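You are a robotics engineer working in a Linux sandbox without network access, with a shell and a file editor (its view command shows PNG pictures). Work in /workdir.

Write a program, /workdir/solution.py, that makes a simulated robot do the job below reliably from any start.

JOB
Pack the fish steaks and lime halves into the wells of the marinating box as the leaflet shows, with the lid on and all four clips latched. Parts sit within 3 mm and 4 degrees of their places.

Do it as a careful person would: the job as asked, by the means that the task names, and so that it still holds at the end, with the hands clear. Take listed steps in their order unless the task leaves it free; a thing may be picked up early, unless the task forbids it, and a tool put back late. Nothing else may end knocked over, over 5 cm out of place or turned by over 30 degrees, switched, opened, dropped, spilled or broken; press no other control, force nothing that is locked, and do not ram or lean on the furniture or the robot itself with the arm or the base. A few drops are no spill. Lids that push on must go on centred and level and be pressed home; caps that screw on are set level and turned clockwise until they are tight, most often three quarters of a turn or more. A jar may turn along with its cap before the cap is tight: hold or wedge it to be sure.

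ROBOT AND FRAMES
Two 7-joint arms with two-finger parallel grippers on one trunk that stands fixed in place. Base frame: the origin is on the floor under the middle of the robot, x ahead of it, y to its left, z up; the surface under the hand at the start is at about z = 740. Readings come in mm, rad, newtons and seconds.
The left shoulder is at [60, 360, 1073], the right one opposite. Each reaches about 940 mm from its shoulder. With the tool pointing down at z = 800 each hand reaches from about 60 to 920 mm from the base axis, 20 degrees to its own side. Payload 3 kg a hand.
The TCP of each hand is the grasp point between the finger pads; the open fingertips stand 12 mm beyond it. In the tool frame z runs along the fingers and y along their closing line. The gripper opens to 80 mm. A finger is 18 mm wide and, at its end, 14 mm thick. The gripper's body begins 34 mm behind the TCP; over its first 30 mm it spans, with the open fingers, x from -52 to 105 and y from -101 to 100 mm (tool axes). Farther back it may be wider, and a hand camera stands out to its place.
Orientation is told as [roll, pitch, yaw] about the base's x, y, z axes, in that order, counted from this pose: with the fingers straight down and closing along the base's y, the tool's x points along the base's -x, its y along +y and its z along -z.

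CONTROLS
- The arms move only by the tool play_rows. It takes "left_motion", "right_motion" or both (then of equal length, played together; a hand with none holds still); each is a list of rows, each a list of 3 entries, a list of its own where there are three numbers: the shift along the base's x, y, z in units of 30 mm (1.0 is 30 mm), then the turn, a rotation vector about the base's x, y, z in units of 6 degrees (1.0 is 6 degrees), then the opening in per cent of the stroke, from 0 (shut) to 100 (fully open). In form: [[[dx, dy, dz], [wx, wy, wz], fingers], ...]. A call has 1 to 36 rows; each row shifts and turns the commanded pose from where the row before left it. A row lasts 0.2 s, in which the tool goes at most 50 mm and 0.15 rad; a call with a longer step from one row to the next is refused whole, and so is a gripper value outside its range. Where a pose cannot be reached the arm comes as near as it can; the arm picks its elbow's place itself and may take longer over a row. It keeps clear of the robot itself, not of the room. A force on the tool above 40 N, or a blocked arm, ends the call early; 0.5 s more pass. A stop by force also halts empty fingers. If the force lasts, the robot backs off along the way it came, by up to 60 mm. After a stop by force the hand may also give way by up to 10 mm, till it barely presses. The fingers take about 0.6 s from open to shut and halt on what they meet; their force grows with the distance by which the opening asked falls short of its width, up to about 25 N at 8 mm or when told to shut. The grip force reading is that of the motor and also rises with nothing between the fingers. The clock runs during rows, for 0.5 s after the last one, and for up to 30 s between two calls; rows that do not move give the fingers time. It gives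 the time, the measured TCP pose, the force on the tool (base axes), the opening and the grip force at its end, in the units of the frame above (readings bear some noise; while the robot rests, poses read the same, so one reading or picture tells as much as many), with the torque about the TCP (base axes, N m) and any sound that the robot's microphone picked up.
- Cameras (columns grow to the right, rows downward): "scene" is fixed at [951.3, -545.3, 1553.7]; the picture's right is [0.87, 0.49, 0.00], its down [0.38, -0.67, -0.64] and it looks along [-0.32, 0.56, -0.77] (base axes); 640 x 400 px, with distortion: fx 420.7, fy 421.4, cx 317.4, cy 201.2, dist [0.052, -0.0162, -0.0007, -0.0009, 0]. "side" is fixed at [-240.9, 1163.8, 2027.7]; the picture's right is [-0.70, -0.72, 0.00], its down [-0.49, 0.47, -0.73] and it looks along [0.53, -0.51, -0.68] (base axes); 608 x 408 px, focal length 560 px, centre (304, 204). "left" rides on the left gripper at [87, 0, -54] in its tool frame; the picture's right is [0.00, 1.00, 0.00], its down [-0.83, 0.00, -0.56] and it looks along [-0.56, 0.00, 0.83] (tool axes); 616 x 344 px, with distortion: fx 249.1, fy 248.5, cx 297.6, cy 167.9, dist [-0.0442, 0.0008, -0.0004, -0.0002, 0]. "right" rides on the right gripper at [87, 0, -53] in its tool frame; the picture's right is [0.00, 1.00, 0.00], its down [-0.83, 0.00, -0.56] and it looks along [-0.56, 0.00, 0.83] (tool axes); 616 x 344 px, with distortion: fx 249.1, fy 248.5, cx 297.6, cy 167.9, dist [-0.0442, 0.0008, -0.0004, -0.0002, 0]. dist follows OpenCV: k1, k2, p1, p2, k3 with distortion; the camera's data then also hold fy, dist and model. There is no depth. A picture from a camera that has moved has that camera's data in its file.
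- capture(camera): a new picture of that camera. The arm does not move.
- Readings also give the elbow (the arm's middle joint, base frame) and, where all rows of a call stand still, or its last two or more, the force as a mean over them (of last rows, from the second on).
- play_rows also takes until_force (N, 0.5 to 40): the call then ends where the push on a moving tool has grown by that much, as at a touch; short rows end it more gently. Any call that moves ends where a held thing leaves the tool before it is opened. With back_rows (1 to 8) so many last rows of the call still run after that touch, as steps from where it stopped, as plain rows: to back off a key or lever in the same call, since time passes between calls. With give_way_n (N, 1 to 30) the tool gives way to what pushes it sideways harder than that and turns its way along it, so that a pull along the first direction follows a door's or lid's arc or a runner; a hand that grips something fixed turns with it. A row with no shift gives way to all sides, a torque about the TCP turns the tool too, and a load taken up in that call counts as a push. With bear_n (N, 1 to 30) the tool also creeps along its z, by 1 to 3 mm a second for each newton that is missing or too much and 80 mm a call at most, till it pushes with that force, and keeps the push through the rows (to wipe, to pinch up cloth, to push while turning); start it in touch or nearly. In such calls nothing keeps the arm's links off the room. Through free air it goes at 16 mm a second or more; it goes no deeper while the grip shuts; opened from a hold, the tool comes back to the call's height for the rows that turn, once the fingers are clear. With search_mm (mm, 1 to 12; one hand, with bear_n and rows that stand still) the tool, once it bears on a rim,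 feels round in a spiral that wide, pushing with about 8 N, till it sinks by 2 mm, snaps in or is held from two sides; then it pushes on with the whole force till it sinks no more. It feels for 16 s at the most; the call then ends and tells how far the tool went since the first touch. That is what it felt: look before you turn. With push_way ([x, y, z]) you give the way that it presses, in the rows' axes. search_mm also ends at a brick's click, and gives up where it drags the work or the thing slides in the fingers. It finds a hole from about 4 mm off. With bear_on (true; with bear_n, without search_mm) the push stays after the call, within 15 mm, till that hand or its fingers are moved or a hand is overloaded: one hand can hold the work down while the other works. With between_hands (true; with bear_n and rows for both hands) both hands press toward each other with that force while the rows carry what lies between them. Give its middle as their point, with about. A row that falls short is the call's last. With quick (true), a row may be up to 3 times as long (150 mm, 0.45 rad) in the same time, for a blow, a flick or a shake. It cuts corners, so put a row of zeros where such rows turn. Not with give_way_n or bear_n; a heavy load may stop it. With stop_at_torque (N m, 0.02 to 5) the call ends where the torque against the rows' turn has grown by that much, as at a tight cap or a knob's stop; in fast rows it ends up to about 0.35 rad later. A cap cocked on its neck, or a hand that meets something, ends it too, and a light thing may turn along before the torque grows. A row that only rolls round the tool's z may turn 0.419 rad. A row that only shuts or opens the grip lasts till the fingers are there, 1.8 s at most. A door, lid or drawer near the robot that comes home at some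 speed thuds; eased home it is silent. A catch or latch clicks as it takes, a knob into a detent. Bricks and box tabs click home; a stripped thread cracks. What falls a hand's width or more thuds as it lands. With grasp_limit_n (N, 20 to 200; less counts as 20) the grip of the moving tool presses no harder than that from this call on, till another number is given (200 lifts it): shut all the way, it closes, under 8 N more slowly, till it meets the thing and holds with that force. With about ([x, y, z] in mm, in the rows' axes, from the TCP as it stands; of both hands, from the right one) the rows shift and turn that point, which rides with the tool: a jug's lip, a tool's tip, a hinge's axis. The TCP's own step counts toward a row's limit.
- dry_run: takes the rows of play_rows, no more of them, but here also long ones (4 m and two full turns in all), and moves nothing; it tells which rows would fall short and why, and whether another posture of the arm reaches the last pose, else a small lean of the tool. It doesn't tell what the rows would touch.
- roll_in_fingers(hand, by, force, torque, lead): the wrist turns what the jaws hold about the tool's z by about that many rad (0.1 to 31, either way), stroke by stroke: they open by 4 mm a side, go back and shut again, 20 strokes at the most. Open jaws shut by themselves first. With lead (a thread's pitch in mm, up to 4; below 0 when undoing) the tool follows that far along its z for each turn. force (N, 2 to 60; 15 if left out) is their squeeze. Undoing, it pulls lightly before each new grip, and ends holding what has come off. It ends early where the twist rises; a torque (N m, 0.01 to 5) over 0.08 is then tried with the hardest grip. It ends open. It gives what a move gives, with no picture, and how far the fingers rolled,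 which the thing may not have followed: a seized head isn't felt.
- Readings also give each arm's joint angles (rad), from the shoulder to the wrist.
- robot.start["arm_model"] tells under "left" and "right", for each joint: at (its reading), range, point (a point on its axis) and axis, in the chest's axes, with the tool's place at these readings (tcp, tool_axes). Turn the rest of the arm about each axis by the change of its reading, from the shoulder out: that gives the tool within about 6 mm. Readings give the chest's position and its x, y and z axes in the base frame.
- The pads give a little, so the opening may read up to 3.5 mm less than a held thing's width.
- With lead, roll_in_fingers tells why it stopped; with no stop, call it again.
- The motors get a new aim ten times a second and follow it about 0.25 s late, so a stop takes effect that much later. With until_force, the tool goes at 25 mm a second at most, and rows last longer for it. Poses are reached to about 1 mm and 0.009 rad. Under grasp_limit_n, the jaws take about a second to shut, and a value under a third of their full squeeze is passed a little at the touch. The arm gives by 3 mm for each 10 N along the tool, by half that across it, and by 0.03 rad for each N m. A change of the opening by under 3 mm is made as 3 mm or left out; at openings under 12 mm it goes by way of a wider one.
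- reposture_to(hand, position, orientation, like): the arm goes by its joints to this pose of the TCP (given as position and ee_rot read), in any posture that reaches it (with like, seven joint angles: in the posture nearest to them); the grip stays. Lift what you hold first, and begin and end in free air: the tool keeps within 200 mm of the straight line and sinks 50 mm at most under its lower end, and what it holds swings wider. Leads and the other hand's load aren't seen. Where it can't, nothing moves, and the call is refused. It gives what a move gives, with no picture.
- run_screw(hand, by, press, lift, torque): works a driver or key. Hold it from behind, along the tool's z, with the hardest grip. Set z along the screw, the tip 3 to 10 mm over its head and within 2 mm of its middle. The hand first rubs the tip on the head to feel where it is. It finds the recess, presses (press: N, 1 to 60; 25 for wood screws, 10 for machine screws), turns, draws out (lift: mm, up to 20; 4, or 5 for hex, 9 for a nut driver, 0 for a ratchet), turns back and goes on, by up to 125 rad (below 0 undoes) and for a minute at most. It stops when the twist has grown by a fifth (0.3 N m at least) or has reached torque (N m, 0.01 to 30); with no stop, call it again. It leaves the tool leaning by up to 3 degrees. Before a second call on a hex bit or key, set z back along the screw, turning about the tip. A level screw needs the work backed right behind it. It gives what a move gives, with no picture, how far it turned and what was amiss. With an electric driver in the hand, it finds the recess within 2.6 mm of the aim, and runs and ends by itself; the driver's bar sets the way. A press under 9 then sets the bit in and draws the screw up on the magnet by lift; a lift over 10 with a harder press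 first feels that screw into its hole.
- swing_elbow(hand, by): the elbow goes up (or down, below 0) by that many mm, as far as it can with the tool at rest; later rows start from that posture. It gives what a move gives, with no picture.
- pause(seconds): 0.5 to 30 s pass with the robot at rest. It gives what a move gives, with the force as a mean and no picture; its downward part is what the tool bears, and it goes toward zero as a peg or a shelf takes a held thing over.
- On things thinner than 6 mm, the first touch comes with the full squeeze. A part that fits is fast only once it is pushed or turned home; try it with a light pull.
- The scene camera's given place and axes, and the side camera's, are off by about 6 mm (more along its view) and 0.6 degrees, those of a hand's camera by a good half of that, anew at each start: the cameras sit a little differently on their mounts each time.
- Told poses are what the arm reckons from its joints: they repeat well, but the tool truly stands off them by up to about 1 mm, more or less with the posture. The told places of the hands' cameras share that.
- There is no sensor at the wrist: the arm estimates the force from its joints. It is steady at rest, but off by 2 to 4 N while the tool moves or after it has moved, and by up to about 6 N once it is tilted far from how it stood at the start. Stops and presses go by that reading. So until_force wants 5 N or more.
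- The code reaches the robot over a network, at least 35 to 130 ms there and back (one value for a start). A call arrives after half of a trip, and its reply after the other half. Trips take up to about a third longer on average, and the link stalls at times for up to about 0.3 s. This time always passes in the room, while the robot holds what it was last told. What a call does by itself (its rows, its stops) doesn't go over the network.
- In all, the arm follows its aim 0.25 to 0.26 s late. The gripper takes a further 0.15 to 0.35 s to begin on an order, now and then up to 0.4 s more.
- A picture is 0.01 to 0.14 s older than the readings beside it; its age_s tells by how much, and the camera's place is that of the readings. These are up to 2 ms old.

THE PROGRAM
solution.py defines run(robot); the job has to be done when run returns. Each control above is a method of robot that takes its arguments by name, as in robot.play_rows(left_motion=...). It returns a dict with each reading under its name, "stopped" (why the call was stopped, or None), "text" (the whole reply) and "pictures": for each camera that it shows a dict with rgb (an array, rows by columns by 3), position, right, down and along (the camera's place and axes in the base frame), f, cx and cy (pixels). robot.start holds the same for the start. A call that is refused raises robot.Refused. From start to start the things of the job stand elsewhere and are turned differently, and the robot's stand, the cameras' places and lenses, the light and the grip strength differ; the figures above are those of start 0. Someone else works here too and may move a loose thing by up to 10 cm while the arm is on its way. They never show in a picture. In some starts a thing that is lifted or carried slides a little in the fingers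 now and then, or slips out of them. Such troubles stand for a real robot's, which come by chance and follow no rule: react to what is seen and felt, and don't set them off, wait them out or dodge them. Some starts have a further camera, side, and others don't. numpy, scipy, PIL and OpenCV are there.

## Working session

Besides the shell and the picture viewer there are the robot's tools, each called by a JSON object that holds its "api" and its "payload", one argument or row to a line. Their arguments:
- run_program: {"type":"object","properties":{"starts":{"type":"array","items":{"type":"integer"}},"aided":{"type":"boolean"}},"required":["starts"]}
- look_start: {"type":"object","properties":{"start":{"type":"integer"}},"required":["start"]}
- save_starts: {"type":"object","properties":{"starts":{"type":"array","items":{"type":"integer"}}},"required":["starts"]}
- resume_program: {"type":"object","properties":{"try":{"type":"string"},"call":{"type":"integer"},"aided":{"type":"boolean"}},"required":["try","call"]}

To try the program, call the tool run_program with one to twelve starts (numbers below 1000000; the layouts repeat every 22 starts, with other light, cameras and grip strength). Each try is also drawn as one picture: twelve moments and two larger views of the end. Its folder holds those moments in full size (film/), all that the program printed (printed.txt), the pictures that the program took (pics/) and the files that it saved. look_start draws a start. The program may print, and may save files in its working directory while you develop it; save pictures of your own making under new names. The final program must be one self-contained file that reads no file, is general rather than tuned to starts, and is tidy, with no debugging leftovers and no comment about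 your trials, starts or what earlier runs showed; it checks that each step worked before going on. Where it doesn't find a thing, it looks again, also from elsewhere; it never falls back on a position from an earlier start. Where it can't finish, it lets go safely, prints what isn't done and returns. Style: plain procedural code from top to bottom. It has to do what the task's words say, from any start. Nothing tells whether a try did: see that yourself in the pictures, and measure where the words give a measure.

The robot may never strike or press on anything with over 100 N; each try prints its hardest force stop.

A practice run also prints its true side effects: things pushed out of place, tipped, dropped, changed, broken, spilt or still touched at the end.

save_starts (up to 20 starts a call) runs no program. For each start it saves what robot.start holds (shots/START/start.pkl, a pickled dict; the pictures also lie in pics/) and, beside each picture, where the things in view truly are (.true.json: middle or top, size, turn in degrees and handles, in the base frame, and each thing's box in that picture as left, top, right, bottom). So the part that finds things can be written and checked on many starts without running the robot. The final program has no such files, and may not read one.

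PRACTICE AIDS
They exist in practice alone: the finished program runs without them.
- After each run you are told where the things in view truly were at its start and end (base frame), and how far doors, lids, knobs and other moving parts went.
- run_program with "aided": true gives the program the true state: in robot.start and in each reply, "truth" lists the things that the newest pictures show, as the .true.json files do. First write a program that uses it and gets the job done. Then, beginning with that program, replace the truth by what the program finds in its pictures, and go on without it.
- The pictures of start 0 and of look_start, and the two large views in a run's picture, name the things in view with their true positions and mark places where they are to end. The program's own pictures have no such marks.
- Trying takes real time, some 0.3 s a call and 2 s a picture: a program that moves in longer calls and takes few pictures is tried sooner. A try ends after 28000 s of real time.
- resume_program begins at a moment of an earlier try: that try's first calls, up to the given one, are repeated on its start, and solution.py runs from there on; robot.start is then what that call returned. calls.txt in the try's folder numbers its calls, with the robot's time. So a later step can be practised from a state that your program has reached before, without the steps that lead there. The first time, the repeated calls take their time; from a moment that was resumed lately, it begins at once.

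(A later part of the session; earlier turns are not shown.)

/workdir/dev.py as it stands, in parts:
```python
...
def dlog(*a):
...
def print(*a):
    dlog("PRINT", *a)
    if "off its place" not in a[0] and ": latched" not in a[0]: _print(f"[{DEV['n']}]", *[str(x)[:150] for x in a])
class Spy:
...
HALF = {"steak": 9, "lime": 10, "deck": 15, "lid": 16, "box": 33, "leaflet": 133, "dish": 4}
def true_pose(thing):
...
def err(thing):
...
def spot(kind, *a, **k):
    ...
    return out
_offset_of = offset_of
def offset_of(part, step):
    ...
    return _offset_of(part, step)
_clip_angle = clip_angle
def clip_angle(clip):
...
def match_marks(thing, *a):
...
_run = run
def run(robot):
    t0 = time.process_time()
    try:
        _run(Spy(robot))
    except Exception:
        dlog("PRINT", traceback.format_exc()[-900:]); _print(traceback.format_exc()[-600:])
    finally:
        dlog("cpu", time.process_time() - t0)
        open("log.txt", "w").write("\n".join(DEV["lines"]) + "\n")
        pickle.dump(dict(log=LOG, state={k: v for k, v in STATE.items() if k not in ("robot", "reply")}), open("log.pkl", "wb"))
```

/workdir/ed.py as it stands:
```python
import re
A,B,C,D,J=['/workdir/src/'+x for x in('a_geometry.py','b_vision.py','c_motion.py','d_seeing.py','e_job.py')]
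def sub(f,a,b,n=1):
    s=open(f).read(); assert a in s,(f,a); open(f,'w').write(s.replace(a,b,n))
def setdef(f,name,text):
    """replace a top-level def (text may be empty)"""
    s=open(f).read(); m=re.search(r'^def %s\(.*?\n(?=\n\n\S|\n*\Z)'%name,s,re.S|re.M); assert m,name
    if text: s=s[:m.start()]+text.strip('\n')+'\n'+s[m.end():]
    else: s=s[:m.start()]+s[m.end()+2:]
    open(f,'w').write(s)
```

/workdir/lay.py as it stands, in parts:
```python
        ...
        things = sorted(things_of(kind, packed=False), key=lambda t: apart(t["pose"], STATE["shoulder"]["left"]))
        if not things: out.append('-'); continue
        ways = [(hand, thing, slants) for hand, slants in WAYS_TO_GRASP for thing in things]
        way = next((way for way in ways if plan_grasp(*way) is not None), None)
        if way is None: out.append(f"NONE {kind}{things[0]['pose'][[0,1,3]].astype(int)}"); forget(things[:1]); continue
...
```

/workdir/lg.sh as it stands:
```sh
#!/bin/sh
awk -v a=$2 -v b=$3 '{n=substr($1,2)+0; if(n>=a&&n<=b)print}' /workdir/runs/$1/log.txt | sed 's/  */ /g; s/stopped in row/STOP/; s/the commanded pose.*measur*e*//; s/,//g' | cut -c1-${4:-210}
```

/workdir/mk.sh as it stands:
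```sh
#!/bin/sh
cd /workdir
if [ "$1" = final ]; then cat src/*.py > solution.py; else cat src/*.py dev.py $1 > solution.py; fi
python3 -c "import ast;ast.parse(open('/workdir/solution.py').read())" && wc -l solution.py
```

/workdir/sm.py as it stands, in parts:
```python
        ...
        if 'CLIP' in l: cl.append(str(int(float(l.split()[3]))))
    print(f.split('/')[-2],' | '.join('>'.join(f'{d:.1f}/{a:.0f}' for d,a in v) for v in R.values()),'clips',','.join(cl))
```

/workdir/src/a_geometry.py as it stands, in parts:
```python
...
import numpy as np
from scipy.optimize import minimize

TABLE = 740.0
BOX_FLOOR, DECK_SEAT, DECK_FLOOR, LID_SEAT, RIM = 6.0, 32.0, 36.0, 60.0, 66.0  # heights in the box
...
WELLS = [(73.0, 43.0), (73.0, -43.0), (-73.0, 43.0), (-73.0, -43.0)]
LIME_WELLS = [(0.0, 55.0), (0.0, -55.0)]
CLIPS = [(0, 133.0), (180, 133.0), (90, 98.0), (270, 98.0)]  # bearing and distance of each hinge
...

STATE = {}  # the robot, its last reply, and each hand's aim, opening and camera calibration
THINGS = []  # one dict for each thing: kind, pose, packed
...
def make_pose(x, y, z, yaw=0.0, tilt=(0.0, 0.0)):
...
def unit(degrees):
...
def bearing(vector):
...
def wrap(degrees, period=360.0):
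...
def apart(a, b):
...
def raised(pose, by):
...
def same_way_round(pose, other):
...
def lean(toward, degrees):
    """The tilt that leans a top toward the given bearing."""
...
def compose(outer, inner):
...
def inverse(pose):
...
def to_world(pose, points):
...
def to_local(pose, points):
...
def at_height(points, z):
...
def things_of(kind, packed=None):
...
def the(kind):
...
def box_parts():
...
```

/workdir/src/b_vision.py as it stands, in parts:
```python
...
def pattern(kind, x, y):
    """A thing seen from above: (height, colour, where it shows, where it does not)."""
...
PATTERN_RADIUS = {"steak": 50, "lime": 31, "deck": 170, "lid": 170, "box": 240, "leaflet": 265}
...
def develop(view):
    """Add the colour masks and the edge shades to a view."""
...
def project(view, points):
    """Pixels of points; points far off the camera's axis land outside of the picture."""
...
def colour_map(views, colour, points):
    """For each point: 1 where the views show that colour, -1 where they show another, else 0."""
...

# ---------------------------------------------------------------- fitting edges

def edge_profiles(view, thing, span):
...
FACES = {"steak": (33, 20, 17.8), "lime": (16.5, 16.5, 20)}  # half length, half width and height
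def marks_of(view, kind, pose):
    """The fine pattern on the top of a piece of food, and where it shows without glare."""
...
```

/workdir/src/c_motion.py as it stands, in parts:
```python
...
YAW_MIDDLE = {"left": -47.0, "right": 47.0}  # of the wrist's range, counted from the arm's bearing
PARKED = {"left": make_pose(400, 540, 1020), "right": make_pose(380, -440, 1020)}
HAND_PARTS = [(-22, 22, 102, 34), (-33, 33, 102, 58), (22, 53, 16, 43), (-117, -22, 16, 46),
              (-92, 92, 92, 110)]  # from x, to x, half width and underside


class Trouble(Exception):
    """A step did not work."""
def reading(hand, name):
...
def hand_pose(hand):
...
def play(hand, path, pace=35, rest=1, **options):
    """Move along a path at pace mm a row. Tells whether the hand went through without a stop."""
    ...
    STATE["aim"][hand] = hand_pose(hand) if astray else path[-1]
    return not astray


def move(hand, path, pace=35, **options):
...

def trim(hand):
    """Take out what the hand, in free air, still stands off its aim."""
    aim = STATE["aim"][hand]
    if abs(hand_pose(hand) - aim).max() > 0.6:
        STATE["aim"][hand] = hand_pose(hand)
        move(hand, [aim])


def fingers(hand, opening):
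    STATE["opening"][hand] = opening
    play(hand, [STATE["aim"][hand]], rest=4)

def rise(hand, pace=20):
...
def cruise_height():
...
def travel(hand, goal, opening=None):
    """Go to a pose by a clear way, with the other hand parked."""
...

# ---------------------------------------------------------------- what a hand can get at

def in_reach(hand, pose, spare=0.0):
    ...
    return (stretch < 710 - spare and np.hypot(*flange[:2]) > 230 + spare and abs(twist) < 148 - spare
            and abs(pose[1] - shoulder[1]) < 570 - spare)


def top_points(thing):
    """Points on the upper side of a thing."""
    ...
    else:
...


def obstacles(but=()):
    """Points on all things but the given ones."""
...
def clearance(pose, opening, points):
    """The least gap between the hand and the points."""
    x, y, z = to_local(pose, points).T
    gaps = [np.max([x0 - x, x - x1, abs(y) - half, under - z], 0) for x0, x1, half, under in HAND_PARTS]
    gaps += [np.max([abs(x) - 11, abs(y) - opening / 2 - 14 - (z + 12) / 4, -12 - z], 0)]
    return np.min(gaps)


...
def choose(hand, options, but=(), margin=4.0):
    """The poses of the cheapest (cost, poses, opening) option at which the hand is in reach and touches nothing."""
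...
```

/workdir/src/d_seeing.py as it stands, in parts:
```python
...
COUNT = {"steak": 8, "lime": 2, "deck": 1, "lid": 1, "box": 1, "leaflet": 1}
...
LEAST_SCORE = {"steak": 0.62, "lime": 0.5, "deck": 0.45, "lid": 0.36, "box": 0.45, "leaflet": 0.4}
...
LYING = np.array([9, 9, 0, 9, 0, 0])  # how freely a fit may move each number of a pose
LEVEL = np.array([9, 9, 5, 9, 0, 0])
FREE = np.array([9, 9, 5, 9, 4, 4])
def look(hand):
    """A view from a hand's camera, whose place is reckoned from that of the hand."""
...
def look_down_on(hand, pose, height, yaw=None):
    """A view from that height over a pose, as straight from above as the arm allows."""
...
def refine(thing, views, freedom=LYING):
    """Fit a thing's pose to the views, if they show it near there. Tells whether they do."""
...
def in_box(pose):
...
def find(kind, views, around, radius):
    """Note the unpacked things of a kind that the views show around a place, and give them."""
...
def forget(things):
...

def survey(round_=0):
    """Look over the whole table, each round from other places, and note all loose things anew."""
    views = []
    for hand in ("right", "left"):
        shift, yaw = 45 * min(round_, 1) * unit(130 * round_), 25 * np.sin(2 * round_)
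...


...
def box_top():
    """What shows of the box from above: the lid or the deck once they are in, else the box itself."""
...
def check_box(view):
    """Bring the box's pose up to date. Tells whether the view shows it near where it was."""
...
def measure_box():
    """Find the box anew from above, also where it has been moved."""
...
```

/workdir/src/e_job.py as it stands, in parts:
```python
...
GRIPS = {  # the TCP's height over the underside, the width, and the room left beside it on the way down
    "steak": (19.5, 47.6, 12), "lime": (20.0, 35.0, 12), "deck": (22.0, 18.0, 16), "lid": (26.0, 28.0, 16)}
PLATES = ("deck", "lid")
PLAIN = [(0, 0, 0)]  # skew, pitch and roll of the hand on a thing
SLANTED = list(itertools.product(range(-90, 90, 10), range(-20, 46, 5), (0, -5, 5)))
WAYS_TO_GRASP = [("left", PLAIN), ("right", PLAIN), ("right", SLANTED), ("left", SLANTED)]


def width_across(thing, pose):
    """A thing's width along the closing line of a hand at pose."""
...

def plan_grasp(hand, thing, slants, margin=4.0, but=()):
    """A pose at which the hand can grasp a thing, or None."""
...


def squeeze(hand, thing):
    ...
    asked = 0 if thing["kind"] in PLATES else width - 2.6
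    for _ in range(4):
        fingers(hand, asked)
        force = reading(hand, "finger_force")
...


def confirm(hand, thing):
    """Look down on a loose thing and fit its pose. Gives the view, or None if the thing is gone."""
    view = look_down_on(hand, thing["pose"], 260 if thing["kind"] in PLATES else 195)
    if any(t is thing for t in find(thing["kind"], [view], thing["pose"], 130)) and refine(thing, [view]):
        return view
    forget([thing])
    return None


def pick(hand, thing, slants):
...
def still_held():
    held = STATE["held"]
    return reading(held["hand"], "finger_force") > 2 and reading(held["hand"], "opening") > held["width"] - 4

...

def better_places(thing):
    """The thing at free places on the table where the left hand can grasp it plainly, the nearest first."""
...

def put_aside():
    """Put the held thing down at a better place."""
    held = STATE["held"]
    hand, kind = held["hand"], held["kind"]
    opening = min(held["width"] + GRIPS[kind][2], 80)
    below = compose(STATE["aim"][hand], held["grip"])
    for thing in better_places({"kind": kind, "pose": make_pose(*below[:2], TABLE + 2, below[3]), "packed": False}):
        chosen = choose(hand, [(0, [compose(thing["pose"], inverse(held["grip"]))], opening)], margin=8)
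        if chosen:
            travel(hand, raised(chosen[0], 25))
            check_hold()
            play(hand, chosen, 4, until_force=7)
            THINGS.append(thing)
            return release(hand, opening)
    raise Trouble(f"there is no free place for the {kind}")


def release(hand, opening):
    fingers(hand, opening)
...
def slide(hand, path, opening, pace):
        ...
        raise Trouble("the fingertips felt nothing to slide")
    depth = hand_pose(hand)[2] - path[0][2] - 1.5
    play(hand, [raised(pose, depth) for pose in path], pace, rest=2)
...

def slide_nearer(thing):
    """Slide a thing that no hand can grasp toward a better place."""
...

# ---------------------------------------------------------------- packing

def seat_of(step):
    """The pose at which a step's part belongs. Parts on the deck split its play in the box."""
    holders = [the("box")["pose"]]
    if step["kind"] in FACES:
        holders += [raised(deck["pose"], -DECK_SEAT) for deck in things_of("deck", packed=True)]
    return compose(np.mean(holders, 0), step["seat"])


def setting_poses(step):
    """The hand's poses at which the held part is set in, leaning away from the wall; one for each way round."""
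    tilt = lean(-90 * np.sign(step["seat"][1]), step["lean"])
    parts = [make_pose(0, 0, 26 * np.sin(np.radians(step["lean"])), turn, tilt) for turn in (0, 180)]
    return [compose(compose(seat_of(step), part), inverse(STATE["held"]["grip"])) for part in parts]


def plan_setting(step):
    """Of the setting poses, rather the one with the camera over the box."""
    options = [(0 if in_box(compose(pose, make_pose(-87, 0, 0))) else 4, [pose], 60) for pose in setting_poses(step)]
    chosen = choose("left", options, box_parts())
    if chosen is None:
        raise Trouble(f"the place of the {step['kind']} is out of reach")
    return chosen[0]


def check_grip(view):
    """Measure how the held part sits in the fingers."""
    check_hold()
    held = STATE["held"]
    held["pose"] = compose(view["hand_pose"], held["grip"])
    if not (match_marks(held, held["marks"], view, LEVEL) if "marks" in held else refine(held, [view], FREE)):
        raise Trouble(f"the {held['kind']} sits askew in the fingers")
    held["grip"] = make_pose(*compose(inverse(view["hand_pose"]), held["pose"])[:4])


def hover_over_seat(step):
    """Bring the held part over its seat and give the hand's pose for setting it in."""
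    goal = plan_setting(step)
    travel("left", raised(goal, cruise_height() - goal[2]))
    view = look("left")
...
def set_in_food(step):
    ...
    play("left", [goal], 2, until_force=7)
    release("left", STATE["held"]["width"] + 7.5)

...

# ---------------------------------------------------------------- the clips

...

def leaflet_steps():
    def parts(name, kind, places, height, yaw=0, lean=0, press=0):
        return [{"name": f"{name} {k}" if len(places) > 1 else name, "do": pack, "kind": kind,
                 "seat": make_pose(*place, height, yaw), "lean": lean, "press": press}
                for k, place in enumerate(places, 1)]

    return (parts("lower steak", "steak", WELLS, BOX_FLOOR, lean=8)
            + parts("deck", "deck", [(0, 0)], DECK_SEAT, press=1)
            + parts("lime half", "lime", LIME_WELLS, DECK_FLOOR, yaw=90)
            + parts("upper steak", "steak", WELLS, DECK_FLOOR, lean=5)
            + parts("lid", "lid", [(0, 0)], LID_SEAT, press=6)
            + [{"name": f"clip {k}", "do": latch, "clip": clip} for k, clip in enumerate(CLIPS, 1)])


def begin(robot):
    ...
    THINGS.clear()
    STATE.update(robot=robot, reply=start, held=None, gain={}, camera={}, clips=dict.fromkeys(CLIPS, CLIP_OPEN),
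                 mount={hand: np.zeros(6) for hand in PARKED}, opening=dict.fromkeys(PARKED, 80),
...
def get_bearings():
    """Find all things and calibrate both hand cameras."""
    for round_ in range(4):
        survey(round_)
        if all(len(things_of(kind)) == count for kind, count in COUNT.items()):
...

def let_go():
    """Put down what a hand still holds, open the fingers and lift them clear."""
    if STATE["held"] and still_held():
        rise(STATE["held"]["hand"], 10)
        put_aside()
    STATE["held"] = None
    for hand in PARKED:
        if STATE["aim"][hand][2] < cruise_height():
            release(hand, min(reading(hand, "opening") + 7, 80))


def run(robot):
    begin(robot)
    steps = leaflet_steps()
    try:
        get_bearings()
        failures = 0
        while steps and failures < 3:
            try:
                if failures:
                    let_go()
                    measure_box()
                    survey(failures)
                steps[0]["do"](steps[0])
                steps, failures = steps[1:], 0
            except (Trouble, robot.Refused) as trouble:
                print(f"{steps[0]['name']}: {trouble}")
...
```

{"api": "resume_program", "payload": {
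  "try": "runs/014_start6",
  "call": 304,
  "aided": true
}}

```text
start 6: the program ran to its end; ended at 686 s after 43 calls; force stops 0; side effects: none; picture: runs/015_start6/film.png
truly, at the start (base frame, mm): steel marinating box middle [701.0, 174.0, 773.0], turned 92.0 degrees; white upper deck middle [596.0, 571.0, 755.0], turned 87.0 degrees; clear box lid middle [878.0, 607.0, 756.0], turned 44.0 degrees; turmeric rubbed fish steak middle [671.0, -318.0, 749.0], turned 18.0 degrees; turmeric rubbed fish steak middle [551.0, -270.0, 750.0], turned 85.0 degrees; turmeric rubbed fish steak middle [866.0, -42.0, 749.0], turned -55.0 degrees; turmeric rubbed fish steak middle [533.0, -40.0, 751.0], turned 7.0 degrees; turmeric rubbed fish steak middle [928.0, -226.0, 749.0], turned -116.0 degrees; turmeric rubbed fish steak middle [731.0, -169.0, 751.0], turned 80.0 degrees; turmeric rubbed fish steak middle [780.0, -70.0, 751.0], turned -81.0 degrees; turmeric rubbed fish steak middle [503.0, -148.0, 751.0], turned -58.0 degrees; lime half middle [544.0, 153.0, 754.0], turned -96.0 degrees; lime half middle [538.0, 85.0, 754.0], turned -96.0 degrees; back box clip middle [579.0, 169.0, 781.0], turned to 70.0 degrees (shut 0.0, open 70.0); steel fish board middle [660.0, -125.0, 741.0], turned -90.0 degrees; right box clip middle [694.0, 330.0, 781.0], turned to 70.0 degrees (shut 0.0, open 70.0)
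truly, at the end (base frame, mm): steel marinating box middle [701.0, 174.0, 773.0], turned 92.0 degrees; white upper deck middle [702.0, 174.0, 787.0], turned 92.0 degrees; clear box lid middle [878.0, 607.0, 756.0], turned 44.0 degrees; turmeric rubbed fish steak middle [739.0, 248.0, 785.0], turned -88.0 degrees; turmeric rubbed fish steak middle [662.0, 99.0, 755.0], turned 93.0 degrees; turmeric rubbed fish steak middle [849.0, -58.0, 749.0], turned -77.0 degrees; turmeric rubbed fish steak middle [655.0, 245.0, 755.0], turned 92.0 degrees; turmeric rubbed fish steak middle [836.0, -239.0, 749.0], turned -114.0 degrees; turmeric rubbed fish steak middle [655.0, 245.0, 785.0], turned 92.0 degrees; turmeric rubbed fish steak middle [747.0, 102.0, 755.0], turned -87.0 degrees; turmeric rubbed fish steak middle [740.0, 249.0, 755.0], turned -86.0 degrees; lime half middle [755.0, 177.0, 786.0], turned -93.0 degrees; lime half middle [646.0, 171.0, 786.0], turned -123.0 degrees; steel fish board middle [649.0, -124.0, 741.0], turned -92.0 degrees; left box clip middle [707.0, 17.0, 781.0], turned to 70.0 degrees (shut 0.0, open 70.0); front box clip middle [823.0, 179.0, 781.0], turned to 70.0 degrees (shut 0.0, open 70.0)
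truly, parts that move: back box clip turns from 0 (shut) to 70 (open) degrees: 70 at the start, 70 to 70 on the way, 70 at the end; right box clip turns from 0 (shut) to 70 (open) degrees: 70 at the start, 70 to 70 on the way, 70 at the end; left box clip turns from 0 (shut) to 70 (open) degrees: 70 at the start, 70 to 70 on the way, 70 at the end; front box clip turns from 0 (shut) to 70 (open) degrees: 70 at the start, 70 to 70 on the way, 70 at the end
depth 3 moved [-15. -11. -13.]
bear 6 moved [-2. -5. -9.]
depth 4.5 moved [-50.  -6.   0.]
bear 10 moved [-42.  -7.   2.]
```

```bash
cd /workdir && ./lg.sh 015_start6 304 400 140 | grep "_run run\|trim"
```

```text
[310] _run run r 24 [870.4 -41.3 774.0] [ 0. 30. -158.3] F [0.3 1.1 3.0] op 0.0 24.9 t 615.7 STOP 21 (right hand): the force on the tool cha
[311] _run run r 7 [869.0 -41.3 773.4] [ 0. 30.3 -158.4] F [2.3 1.7 6.2] op 0.0 24.9 t 617.6 
[312] _run run r 15 [821.0 -59.9 770.5] [ 0. 30.1 -158.3] F [0.4 2.7 4.0] op 0.0 25.2 t 621.2 
[321] move trim r 2 [855.7 -51.6 786.9] [ -0.1 24.9 -158.8] F [-0.1 1.4 1.0] op 0.0 25.9 t 631.9 
[322] _run run r 24 [856.0 -51.5 773.2] [ -0.1 24.9 -158.8] F [-0.1 1.3 2.6] op 0.0 26.5 t 636.8 STOP 22 (right hand): the force on the tool
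[323] _run run r 21 [809.3 -69.9 763.7] [ 0.4 24.9 -159.2] F [-0.2 1.0 1.2] op 0.0 25.8 t 641.5 
[332] _run run r 24 [929.7 -226.7 773.7] [ 0. 40.2 -171.2] F [-1.3 2.9 2.9] op 0.0 25.4 t 657.4 STOP 22 (right hand): the force on the tool 
[333] _run run r 8 [930.0 -226.5 773.3] [ 0. 40.5 -171.2] F [-1.1 2.5 8.2] op 0.0 25.7 t 659.5 
[334] _run run r 15 [881.3 -233.1 773.4] [ 0. 40.5 -171.2] F [4.7 2.2 7.7] op 0.0 25.9 t 663.1 
[343] _run run r 24 [885.1 -231.6 772.9] [ 0. 14.9 -171.1] F [0.7 1.1 2.3] op 0.0 25.2 t 678.4 STOP 21 (right hand): the force on the tool c
[344] _run run r 21 [838.5 -238.8 771.9] [ 0. 15.6 -171.1] F [7.2 2.2 9.6] op 0.0 26.1 t 683.1 
```

```bash
cd /workdir && python3 - <<'E'
exec(open('/workdir/ed.py').read())
sub(A,"import minimize","import differential_evolution, minimize")
sub(B,'''# ---------------------------------------------------------------- fitting edges
''','''def spot_fallen(kind, views, around, radius):
    """The score and the pose, at any height and tilt, at which the views best match a kind's pattern."""
    size = PATTERN_RADIUS[kind]
    scatter = np.random.default_rng(0).uniform(-size, size, (8000, 2))
    layers = [(colour, at_height(np.array([scatter[yes][:120], scatter[no][:120]]), height))
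              for height, colour, yes, no in pattern(kind, *scatter.T)]

    def mismatch(pose):
        return np.mean([colour_map(views, colour, to_world(pose, points)).mean(1) @ (-0.5, 0.5)
                        for colour, points in layers])

    middle, spread = make_pose(*around[:2], TABLE + 40), np.array([radius, radius, 42, 110, 40, 40])
    best = differential_evolution(mismatch, list(zip(middle - spread, middle + spread)), maxiter=90, polish=False)
    return -best.fun, best.x


# ---------------------------------------------------------------- fitting edges
''')
sub(B,"(8000, 2)","(40000, 2)")
sub(C,'''    return not astray
''','''    return not reply["stopped"]
''')
setdef(C,'trim','''
def trim(hand):
    """Take out what the hand, in free air, still stands off its aim."""
    aim = STATE["aim"][hand]
    if abs(hand_pose(hand) - aim).max() > 0.6:
        STATE["aim"][hand] = hand_pose(hand)
        move(hand, [aim], 10)
    if abs(hand_pose(hand) - aim).max() > 2.5:
        STATE["beyond"].append(aim)
        raise Trouble(f"the {hand} arm falls short of its aim")
''')
sub(C,'''            and abs(pose[1] - shoulder[1]) < 570 - spare)''','''            and abs(pose[1] - shoulder[1]) < 570 - spare
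            and not any((abs(pose - missed) < (20, 20, 80, 25, 4, 4)).all() for missed in STATE["beyond"]))''')
sub(C,'''    """The least gap between the hand and the points."""
''','''    """The least gap between the hand and the points, or between its body and the table."""
''')
sub(C,'''    return np.min(gaps)
''','''    return min(np.min(gaps), to_world(pose, HAND_CORNERS)[:, 2].min() - TABLE - 4)
''')
sub(C,'''half width and underside
''','''half width and underside
HAND_CORNERS = [(x, y, under) for *ends, half, under in HAND_PARTS for x in ends for y in (-half, half)]
''')
sub(J,'gain={},','beyond=[], gain={},')
s=open(D).read().rstrip('\n')+'''


def hide(view, things):
    """Blank things out of a view."""
    for thing in things:
        pixels = project(view, np.vstack([top_points(thing), top_points(thing) - (0, 0, 12)]))
        cv2.fillConvexPoly(develop(view)["open"], cv2.convexHull(pixels.astype(np.int32)), 0)


def search(thing):
    """Look from several sides for a thing that has fallen or is gone from its place."""
    kind, hand = thing["kind"], nearer_hand(thing["pose"])
    forget([thing])
    height = 340 if kind in PLATES else 270
    views = [look_down_on(hand, make_pose(*thing["pose"][:2] + 60 * unit(side), TABLE), height)
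             for side in (60, 180, 300)]
    for view in views:
        hide(view, [t for t in things_of(kind) if not t["packed"] or t["pose"][2] > box_top()["pose"][2]])
    for radius in (70, 70, 130, 130, 200):
        score, pose = spot_fallen(kind, views, thing["pose"], radius)
        found = dict(thing, pose=pose, packed=False, lost=False)
        if score > LEAST_SCORE[kind] - 0.1 and refine(found, views, FREE):
            found["askew"] = abs(found["pose"][2] - TABLE - 1) > 3.5 or np.hypot(*found["pose"][4:]) > 7
            return THINGS.append(found)
    survey()


'''
open(D,'w').write(s)
sub(C,'''def top_points(thing):''','''def nearer_hand(pose):
    return "left" if pose[1] > -60 else "right"


def top_points(thing):''')
sub(D,'''def survey(round_=0):
    """Look over the whole table, each round from other places, and note all loose things anew."""
    views = []
''','''def survey():
    """Look over the whole table, each time from other places, and note all loose things anew."""
    views, round_ = [], next(STATE["surveys"])
''')
sub(J,'gain={},','surveys=itertools.count(), gain={},')
sub(J,'''    for round_ in range(4):
        survey(round_)''','''    for _ in range(4):
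        survey()''')
sub(J,'''PLATES = ("deck", "lid")
PLAIN = [(0, 0, 0)]  # skew, pitch and roll of the hand on a thing
SLANTED = list(itertools.product(range(-90, 90, 10), range(-20, 46, 5), (0, -5, 5)))
WAYS_TO_GRASP = [("left", PLAIN), ("right", PLAIN), ("right", SLANTED), ("left", SLANTED)]
''','''PLAIN = [(0, 0, 0, 0)]  # skew, pitch and roll of the hand on a thing, and how much higher it stays
PITCHED = list(itertools.product(range(-90, 90, 15), range(-20, 46, 5), [0], [0]))
SHALLOW = [(skew, pitch, *rest) for skew in range(-90, 90, 10) for pitch in range(-20, 41, 10)
           for rest in ((5, 2.5), (-5, 2.5), (0, 3), (0, 5))]
WAYS_TO_GRASP = [(hand, slants) for slants in (PLAIN, PITCHED, SHALLOW) for hand in ("left", "right")]
''')
sub(A,'''STATE = {}''','''PLATES = ("deck", "lid")

STATE = {}''')
sub(A,'''32.0

PLATES''','''32.0
PLATES''')
setdef(J,'plan_grasp','''
def plan_grasp(hand, thing, slants, margin=3.0, but=()):
    """A pose at which the hand can grasp a thing, or None."""
    options = []
    for (skew, pitch, roll, higher), turn in itertools.product(slants, (0, 180)):
        round_and_plain = thing["kind"] != "steak" and slants is PLAIN
        for side in skew + turn + np.arange(0, 180, 15 if round_and_plain else 180):
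            tilt = lean(side, pitch) + lean(side + 90, roll)
            grasp = compose(thing["pose"], make_pose(0, 0, GRIPS[thing["kind"]][0] + higher, side, tilt))
            opening = opening_for(thing, grasp)
            options.append((opening + abs(pitch) / 3 + abs(roll) + 3 * higher, [grasp], opening))
    chosen = choose(hand, options, [thing, *but], margin)
    return chosen and chosen[0]
''')
setdef(J,'confirm','''
def confirm(hand, thing):
    """Look down on a loose thing and fit its pose. Gives the view, or None if the thing is not there."""
    view = look_down_on(hand, thing["pose"], 260 if thing["kind"] in PLATES else 195)
    if any(t is thing for t in find(thing["kind"], [view], thing["pose"], 130)) and refine(thing, [view]):
        return view
    thing["lost"] = True
    return None
''')
setdef(J,'pick','''
def line_up(hand, thing, slants):
    """Measure a thing from above and from close by. Gives the pose to grasp it, or None if it has moved."""
    above = confirm(hand, thing)
    grasp = above and plan_grasp(hand, thing, slants, margin=2)
    if grasp is None:
        return None
    if thing["kind"] == "lime":
        thing["pose"][3] = grasp[3]
    travel(hand, raised(grasp, 26), opening_for(thing, grasp))
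    close, seen = look(hand), dict(thing)
    if not refine(seen, [close]) or abs(seen["pose"] - thing["pose"]).max() > 6:
        thing["lost"] = True
        return None
    hold = compose(inverse(thing["pose"]), grasp)
    refine(thing, [above, close], LEVEL)
    if thing["kind"] in FACES:
        thing["face"] = marks_of(above, thing["kind"], thing["pose"])
    return compose(thing["pose"], hold)


def pick(hand, thing, grasp):
    """Grasp a thing and lift it, level, to where it clears everything."""
    kind = thing["kind"]
    travel(hand, compose(grasp, make_pose(0, 0, 12)) + make_pose(0, 0, 12), opening_for(thing, grasp))
    trim(hand)
    play(hand, [grasp], 4, until_force=7)
    if hand_pose(hand)[2] > grasp[2] + 4:
        thing["lost"] = True
        raise Trouble(f"the fingers met something on the way to the {kind}")
    forget([thing])
    STATE["held"] = held = dict(thing, hand=hand, width=width_across(thing, grasp) - 1)
    squeeze()
    held["grip"] = compose(inverse(hand_pose(hand)), thing["pose"])
    check_hold()
    if kind in FACES:
        held["marks"] = marks_of(look(hand), kind, thing["pose"])
    level = compose(make_pose(*thing["pose"][:4]), inverse(held["grip"]))
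    move(hand, [raised(grasp, 8), raised(level, max(cruise_height() - level[2], 12))], 15)
    check_hold()
''')
setdef(J,'squeeze','''
def squeeze():
    """Shut the fingers: firmly on the deck and the lid, just enough on food."""
    held = STATE["held"]
    asked = 0 if held["kind"] in PLATES else held["width"] - 1.6
    fingers(held["hand"], asked)
    for _ in range(4):
        force = reading(held["hand"], "finger_force")
        if force > 4:
            break
        fingers(held["hand"], min(asked + 5, 80))
        asked -= (5.5 - force) / 2
        fingers(held["hand"], asked)
''')
sub(J,'> held["width"] - 4','> held["width"] - 7')
sub(J,'STATE["held"]["width"] + 7.5','reading("left", "opening") + 7.5')
setdef(J,'better_places','''
def better_places(thing, ways, turns):
    """The thing at free places where it can be grasped in one of these ways, the nearest first."""
    grid = np.mgrid[200:960:20, -340:800:20].reshape(2, -1).T
    points = obstacles([thing])
    for place in sorted(grid, key=lambda place: apart(place, thing["pose"])):
        for (hand, slants), turn in itertools.product(ways, turns):
            if not in_reach(hand, make_pose(*place, TABLE + 20, YAW_MIDDLE[hand]), 15):
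                continue
            there = dict(thing, pose=make_pose(*place, thing["pose"][2], thing["pose"][3] + turn))
            corners = cv2.convexHull(top_points(there)[:, :2].astype(np.float32))[:, 0]
            if (all(cv2.pointPolygonTest(STATE["table"], corner, False) > 0 for corner in corners)
                    and gap_around(there, points) > (4 if in_box(there["pose"]) else 20)
                    and plan_grasp(hand, there, slants, 3 if in_box(there["pose"]) else 12, [thing]) is not None):
                yield there
''')
setdef(J,'put_aside','''
def put_aside():
    """Put the held thing down on the table, where the left hand can grasp it plainly."""
    held = STATE["held"]
    hand, kind = held["hand"], held["kind"]
    opening = min(held["width"] + GRIPS[kind][2], 80)
    below = compose(STATE["aim"][hand], held["grip"])
    lying = {"kind": kind, "pose": make_pose(*below[:2], TABLE, below[3]), "packed": False}
    for thing in better_places(lying, WAYS_TO_GRASP[:1], (0, 30, -30, 60, -60, 90, -90)):
        chosen = choose(hand, [(0, [compose(thing["pose"], inverse(held["grip"]))], opening)])
        if chosen and not in_box(thing["pose"]):
            travel(hand, raised(chosen[0], 27))
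            check_hold()
            play(hand, chosen, 4, until_force=7)
            THINGS.append(thing)
            return release(hand, opening)
    raise Trouble(f"there is no free place for the {kind}")
''')
sub(J,'path[0][2] - 1.5','path[0][2] - 2.5')
setdef(J,'slide_nearer','''
def slide_free(thing):
    """Slide a thing that no hand can grasp to a place where one can."""
    hand = min(PARKED, key=lambda hand: apart(STATE["shoulder"][hand], thing["pose"]))
    if not (thing.get("askew") or confirm(hand, thing)):
        return
    toward, points = bearing(STATE["shoulder"][hand] - thing["pose"][:3]), obstacles([thing])
    inset, top = (66, 9) if thing["kind"] in PLATES else (0, FACES[thing["kind"]][2])
    touch = to_world(thing["pose"], [*inset * unit(toward - thing["pose"][3]), top + 13])
    for there in better_places(thing, WAYS_TO_GRASP[2:] if in_box(thing["pose"]) else WAYS_TO_GRASP[2:4], [0]):
        shifts = np.linspace(0, make_pose(*(there["pose"] - thing["pose"])[:3]), 8)
        gaps = [gap_around(dict(thing, pose=thing["pose"] + shift), points) for shift in shifts]
        options = [(slant, shifts + raised(make_pose(*touch, toward + turn, lean(toward, slant)), slant / 10), 0)
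                   for slant in range(0, 46, 5) for turn in range(0, 360, 30)]
        path = min(gaps) >= min(gaps[0], 10) and choose(hand, options, [thing], 2)
        if path:
            thing.update(pose=there["pose"], lost=True)
            return slide(hand, path, 0, 5)
    raise Trouble(f"the {thing['kind']} lies out of reach")
''')
setdef(J,'fetch','''
def loose(kind):
    """The loose things of a kind in the order in which to take them, after looking for any that are lost."""
    for thing in [t for t in things_of(kind) if t.get("lost")]:
        if len(things_of(kind)) > COUNT[kind]:
            forget([thing])
        else:
            search(thing)
    if not things_of(kind, packed=False):
        survey()
    things = sorted(things_of(kind, packed=False), key=lambda t: apart(t["pose"], STATE["shoulder"]["left"]))
    return [t for t in things if t.get("askew")] or things


def fetch(step):
    """Get a step's part into the left hand, by way of a better place where need be.

    Tells whether there was need: a part that has fallen may lie in a free well already.
    """
    kind = step["kind"]
    for _ in range(8):
        things = loose(kind)
        if any(part_at(other) for other in STATE["steps"] if other["name"] == step["name"] and other["open"]):
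            return False
        ways = [(hand, thing, slants) for hand, slants in WAYS_TO_GRASP for thing in things]
        way = next((way for way in ways if plan_grasp(*way) is not None), None)
        if way is None:
            for thing in things[:1]:
                slide_free(thing)
            continue
        hand, thing, slants = way
        direct = hand == "left" and slants is PLAIN and not thing.get("askew")
        if direct and kind in PLATES:
            measure_box()
        grasp = plan_grasp(*way) if thing.get("askew") else line_up(*way)
        if grasp is not None:
            pick(hand, thing, grasp)
            if direct:
                return True
            put_aside()
    raise Trouble(f"no {kind} could be picked up")
''')
E
sed -n '/^# -* packing/,/^# -* the clips/p' src/e_job.py | grep -n "def "
```

```text
3:def seat_of(step):
11:def setting_poses(step):
18:def plan_setting(step):
27:def check_grip(view):
37:def hover_over_seat(step):
51:def set_in_food(step):
59:def set_in_plate(step):
75:def inspect(step):
92:def offset_of(part, step):
99:def nudge(part, seat):
111:def pack(step):
```

```bash
cd /workdir && python3 - <<'E'
exec(open('/workdir/ed.py').read())
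s=open(J).read()
a=s.index('# ---------------------------------------------------------------- packing'); b=s.index('# ---------------------------------------------------------------- the clips')
f0=s.index('def fetch(step):'); 
s=s[:f0]+'''# ---------------------------------------------------------------- packing

def place_of(seat):
    """The pose at which a seat's part belongs. Parts on the deck split the deck's play in the box."""
    holders = [the("box")["pose"]]
    if seat["kind"] in FACES:
        holders += [raised(deck["pose"], -DECK_SEAT) for deck in things_of("deck", packed=True)]
    return compose(np.mean(holders, 0), seat["pose"])


def part_at(seat, packed=None):
    """The part that is known to lie in a seat, or None."""
    for thing in things_of(seat["kind"], packed):
        if not thing.get("lost") and (abs(thing["pose"] - place_of(seat))[:3] < (9, 9, 2.5)).all():
            return thing
    return None


def fetch(seats):
    """Get a part for one of these free seats into the left hand, by way of a better place where need be.

    Ends with an empty hand where a part has fallen into one of the seats by itself.
    """
    kind = seats[0]["kind"]
    for _ in range(8):
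        things = loose(kind)
        if any(part_at(seat) for seat in seats):
            return
        ways = [(hand, thing, slants) for hand, slants in WAYS_TO_GRASP for thing in things]
        way = next((way for way in ways if plan_grasp(*way) is not None), None)
        if way is None:
            slide_free(things[0])
            continue
        hand, thing, slants = way
        direct = hand == "left" and slants is PLAIN and not thing.get("askew")
        if direct and kind in PLATES:
            measure_box()
        grasp = plan_grasp(*way) if thing.get("askew") else line_up(*way)
        if grasp is not None:
            pick(hand, thing, grasp)
            if direct:
                return
            put_aside()
    raise Trouble(f"no {kind} could be picked up")


def plan_setting(seat):
    """The hand's pose for setting the held part in: leaning off the wall, and rather with the camera over the box."""
    tilt = lean(-90 * np.sign(seat["pose"][1]), seat["lean"])
    options = []
    for turn in (0, 180):
        part = compose(place_of(seat), make_pose(0, 0, 26 * np.sin(np.radians(seat["lean"])), turn, tilt))
        pose = compose(part, inverse(STATE["held"]["grip"]))
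        options.append((0 if in_box(compose(pose, make_pose(-87, 0, 0))) else 4, [pose], 60))
    chosen = choose("left", options, box_parts())
    if chosen is None:
        raise Trouble(f"the place of the {seat['kind']} is out of reach")
    return chosen[0]


def check_grip(view):
    """Measure how the held part sits in the fingers."""
    check_hold()
    held = STATE["held"]
    held["pose"] = compose(view["hand_pose"], held["grip"])
    if not (match_marks(held, held["marks"], view, LEVEL) if "marks" in held else refine(held, [view], FREE)):
        raise Trouble(f"the {held['kind']} sits askew in the fingers")
    held["grip"] = make_pose(*compose(inverse(view["hand_pose"]), held["pose"])[:4])


def hover_over(seat):
    """Bring the held part over its seat and give the hand's pose for setting it in."""
    goal = plan_setting(seat)
    travel("left", raised(goal, cruise_height() - goal[2]))
    view = look("left")
    check_grip(view)
    if seat["kind"] in FACES and not check_box(view):
        raise Trouble("the box is no longer where it was")
    goal = plan_setting(seat)
    travel("left", raised(goal, cruise_height() - goal[2]))
    trim("left")
    return goal


def leave_in(seat, room):
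    THINGS.append({"kind": seat["kind"], "pose": place_of(seat), "packed": False, "face": STATE["held"].get("face")})
    release("left", reading("left", "opening") + room)


def set_in_food(seat):
    goal = hover_over(seat)
    move("left", [raised(goal, 8)], 5, until_force=8)
    check_hold()
    play("left", [goal], 2, until_force=7)
    leave_in(seat, 7.5)


def set_in_plate(seat):
    """Lower the deck or the lid into the box, feeling for the way in, and press it home."""
    goal = hover_over(seat)
    for shift in ((0, 0), (1.5, 0), (-1.5, 0), (0, 1.5), (0, -1.5)):
        down = raised(goal, -2) + make_pose(*shift, 0)
        move("left", [make_pose(*down[:2], STATE["aim"]["left"][2], down[3])])
        play("left", [down], 3, until_force=8)
        check_hold()
        play("left", [raised(STATE["aim"]["left"], -seat["press"])], 1, rest=3)
        if hand_pose("left")[2] < goal[2] + 2.5:
            play("left", [raised(STATE["aim"]["left"], seat["press"])])
            return leave_in(seat, 14)
        rise("left", 8)
    raise Trouble(f"the {seat['kind']} does not go into the box")


def inspect(part, seat):
    """Measure a part from above. Tells whether it lies in its seat or close to it."""
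    kind = part["kind"]
    view = look_down_on("left", place_of(seat), 230 if kind in PLATES else 195 - seat["pose"][2])
    if kind in FACES and not check_box(view):
        raise Trouble("the box is no longer where it was")
    (score, pose), = spot(kind, [view], place_of(seat), 12)
    part["pose"] = same_way_round(pose, place_of(seat))
    if score < 0.4 or not refine(part, [view], FREE if kind in PLATES else LYING):
        return False
    if kind == "steak" and part.get("face") and not match_marks(part, part["face"], view, LYING):
        part["pose"][3] += 180
        match_marks(part, part["face"], view, LYING)
    return True


def nudge(part, place):
    """Slide a steak or a lime half to the middle of its well."""
    opening, turns = (24, (90, -90)) if part["kind"] == "steak" else (0, (0, 180))
    start = same_way_round(part["pose"], place) if opening else make_pose(*part["pose"][:3], place[3])
    options = [(0, [pose + make_pose(0, 0, FACES[part["kind"]][2] + 13, turn) for pose in (start, place)], opening)
               for turn in turns]
    path = choose("left", options, box_parts())
    if path:
        slide("left", path, opening, 0.6)


def settle(seat):
    """See that the part in a seat sits right, and nudge it till it does."""
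    part = part_at(seat)
    for nudges in range(6):
        if not inspect(part, seat):
            break
        x, y, z, yaw, *tilt = compose(inverse(place_of(seat)), same_way_round(part["pose"], place_of(seat)))
        if part["kind"] in PLATES:
            right = np.hypot(x, y) < 4 and z < 3.5 and np.hypot(*tilt) < 1.5
        else:
            right = np.hypot(x, y) < 1.5 + nudges / 5 and (part["kind"] == "lime" or abs(yaw) < 2.2 + nudges / 4)
        if right:
            return part.update(packed=True, pose=compose(place_of(seat), make_pose(x, y, 0, yaw)))
        if part["kind"] in PLATES:
            break
        nudge(part, place_of(seat))
    part.update(packed=False, lost=True)
    raise Trouble(f"the {part['kind']} does not sit in its place")


def pack(seats):
    """Fill the seats of one layer, and see at the end that all its parts still sit right."""
    set_in = set_in_plate if seats[0]["kind"] in PLATES else set_in_food
    if set_in is set_in_food:
        measure_box()
    while free := [seat for seat in seats if not part_at(seat, packed=True)]:
        fetch(free)
        if STATE["held"]:
            set_in(free[0])
        settle(next(seat for seat in free if part_at(seat)))
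    for seat in seats:
        settle(seat)


'''+s[b:]
open(J,'w').write(s)
sub(J,'''    return [t for t in things if t.get("askew")] or things''','''    if not things:
        raise Trouble(f"no loose {kind} is to be seen")
    return [t for t in things if t.get("askew")] or things''')
setdef(J,'latch','''
def latch(clips):
    for clip in clips:
        for pushes in itertools.count():
            measure_box()
            angle = STATE["clips"][clip] = clip_angle(clip)
            if angle < 7:
                break
            if pushes == 3:
                raise Trouble("a clip does not latch")
            if angle > 35:
                raise_clip(clip, angle)
            push_clip(clip)
''')
setdef(J,'leaflet_steps','''
def leaflet_steps():
    def seats(kind, places, height, yaw=0, lean=0, press=0):
        return [{"kind": kind, "pose": make_pose(*place, height, yaw), "lean": lean, "press": press}
                for place in places]

    return [("the lower steaks", pack, seats("steak", WELLS, BOX_FLOOR, lean=8)),
            ("the deck", pack, seats("deck", [(0, 0)], DECK_SEAT, press=1)),
            ("the lime halves", pack, seats("lime", LIME_WELLS, DECK_FLOOR, yaw=90)),
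            ("the upper steaks", pack, seats("steak", WELLS, DECK_FLOOR, lean=5)),
            ("the lid", pack, seats("lid", [(0, 0)], LID_SEAT, press=6)),
            ("the clips", latch, CLIPS)]
''')
setdef(J,'let_go','''
def let_go():
    """Put down what a hand still holds, or note it as lost, and lift the open fingers clear."""
    held = STATE["held"]
    if held and still_held():
        rise(held["hand"], 10)
        put_aside()
    elif held:
        THINGS.append(dict(held, pose=make_pose(*hand_pose(held["hand"])[:2], TABLE), lost=True))
    STATE["held"] = None
    for hand in PARKED:
        if STATE["aim"][hand][2] < cruise_height() - 2:
            release(hand, min(reading(hand, "opening") + 7, 80))


def carry_out(name, work, items):
    """Do a step, and take it up again after each trouble."""
    for _ in range(4 + len(items)):
        try:
            let_go()
            work(items)
            return print(f"Done: {name}")
        except (Trouble, STATE["robot"].Refused) as trouble:
            print(f"Trouble with {name}: {trouble}")
    raise Trouble(f"too many troubles with {name}")
''')
setdef(J,'run','''
def run(robot):
    begin(robot)
    steps = leaflet_steps()
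    try:
        get_bearings()
        while steps:
            carry_out(*steps[0])
            del steps[0]
    except (Trouble, robot.Refused) as trouble:
        print(f"Giving up: {trouble}. Not done: " + ", ".join(step[0] for step in steps))
    try:
        carry_out("the hands", park, PARKED)
    except Trouble:
        print("Not done: bringing the hands clear")
''')
sub(C,'''# ---------------------------------------------------------------- what a hand can get at''','''def park(hands):
    for hand in hands:
        travel(hand, PARKED[hand], 80)


# ---------------------------------------------------------------- what a hand can get at''')
V='/workdir/dev.py'
s=open(V).read(); a=s.index('_offset_of = offset_of'); b=s.index('_clip_angle = clip_angle')
s=s[:a]+'''_inspect = inspect
def inspect(part, seat):
    ok = _inspect(part, seat)
    t, b = true_pose(part), true_pose(the("box"))
    off = compose(inverse(place_of(seat)), part["pose"]); off[3] = wrap(off[3], 180)
    name = f"{seat['kind']}{seat['pose'][:3].astype(int).tolist()}".replace(" ", "").replace("[", "(").replace("]", ")")
    if t is not None and b is not None:
        hp = make_pose(b[0], b[1], b[2] - HALF["box"], the("box")["pose"][3])
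        dlog("RESULT", name, "est", off, "true", to_local(hp, t[:3]) - seat["pose"][:3] - [0, 0, HALF[part["kind"]]], wrap(t[3] - b[3], 180), "tilt", t[4], ok)
    else:
        dlog("RESULT", name, "est", off, ok)
    return ok
_spot_fallen = spot_fallen
def spot_fallen(kind, *a):
    s, p = _spot_fallen(kind, *a); dlog("FALLEN", kind, f"{s:.2f}", p, err(dict(kind=kind, pose=p))); return s, p
'''+s[b:]
s=s.replace('''if "off its place" not in a[0] and ": latched" not in a[0]:''','''if not a[0].startswith("Done") or "clips" in a[0]:''').replace('str(x)[:150] for x in a','str(x).replace("the left hand was stopped on its way: ", "").replace("the right hand was stopped on its way: ", "")[:105] for x in a')
open(V,'w').write(s)
sub('/workdir/sm.py',"for d,a in v)","for k,(d,a) in enumerate(v) if k==0 or abs(d-v[k-1][0])>0.6 or a!=v[k-1][1])")
E
./mk.sh; time python3 lay.py | sed 's/noleaf//'
```

```text
1462 solution.py
0  l l r r l l l r r r(15,-20,0) r(0,-15,-0) NONE lid[931 546 180]
1  l l l l l l l l r l(0,-20,0) r(15,-20,0) l(-60,-20,0)
2 l l l l l l l r r l(30,0,0) l(-15,10,-0) l
3  l l l l l l l r r r(-45,-15,-0) r(0,-20,0) l
4  l l r r l l l r r r(-15,-15,0) NONE steak[ 814   28 -175] l
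5  l l l r l l l r r r r(0,-15,-0) l(75,-10,-0)
6  l l r r l l l r r r(75,30,0) r(-45,45,-0) l(-15,25,-0)
7  l l l l l l l r r l(-45,5,0) r(-75,40,0) l(-45,40,-0)
8  l r r r l l l r r r r(75,35,0) l
9  l l r r l l l r r l(-15,5,-0) r(0,25,0) l(-90,-10,-0)
10  l l l r l l l r r l(-75,-20,-0) r(-75,35,-0) l(-90,-5,0)
11  l l l l l l l r r r r l
12  l l l l l l l l l(-15,0,0) l(-60,5,0) NONE steak[876 -17  34] l(30,40,0)
13  l l l r l l l r r r r l(-75,-5,0)
14  l l l r l l l r r l(-45,0,0) r(-45,-20,-0) l(45,-15,-0)
15  l l l l l l l r r r r l
16  l l l r l l l r l(30,-5,-0) l(0,-5,0) r(0,-5,0) l(-75,-10,0)
17  l l l r l l l r l(30,-10,-0) l(30,15,0) r(0,-10,0) l(0,-15,-0)
18  l r r r l l l r r r l(-15,15,0) l
19  l l l r l l l r r l(-90,30,-0) r(75,25,0) l(-15,-15,0)
20  l l l l l l l l r l(0,5,0) l(30,0,0) l(90,30,0)
21  l l l l l l l r r r l(30,-15,-0) NONE lid[903 637 -87]
real	0m14.432s
user	0m13.329s
sys	0m0.277s
```

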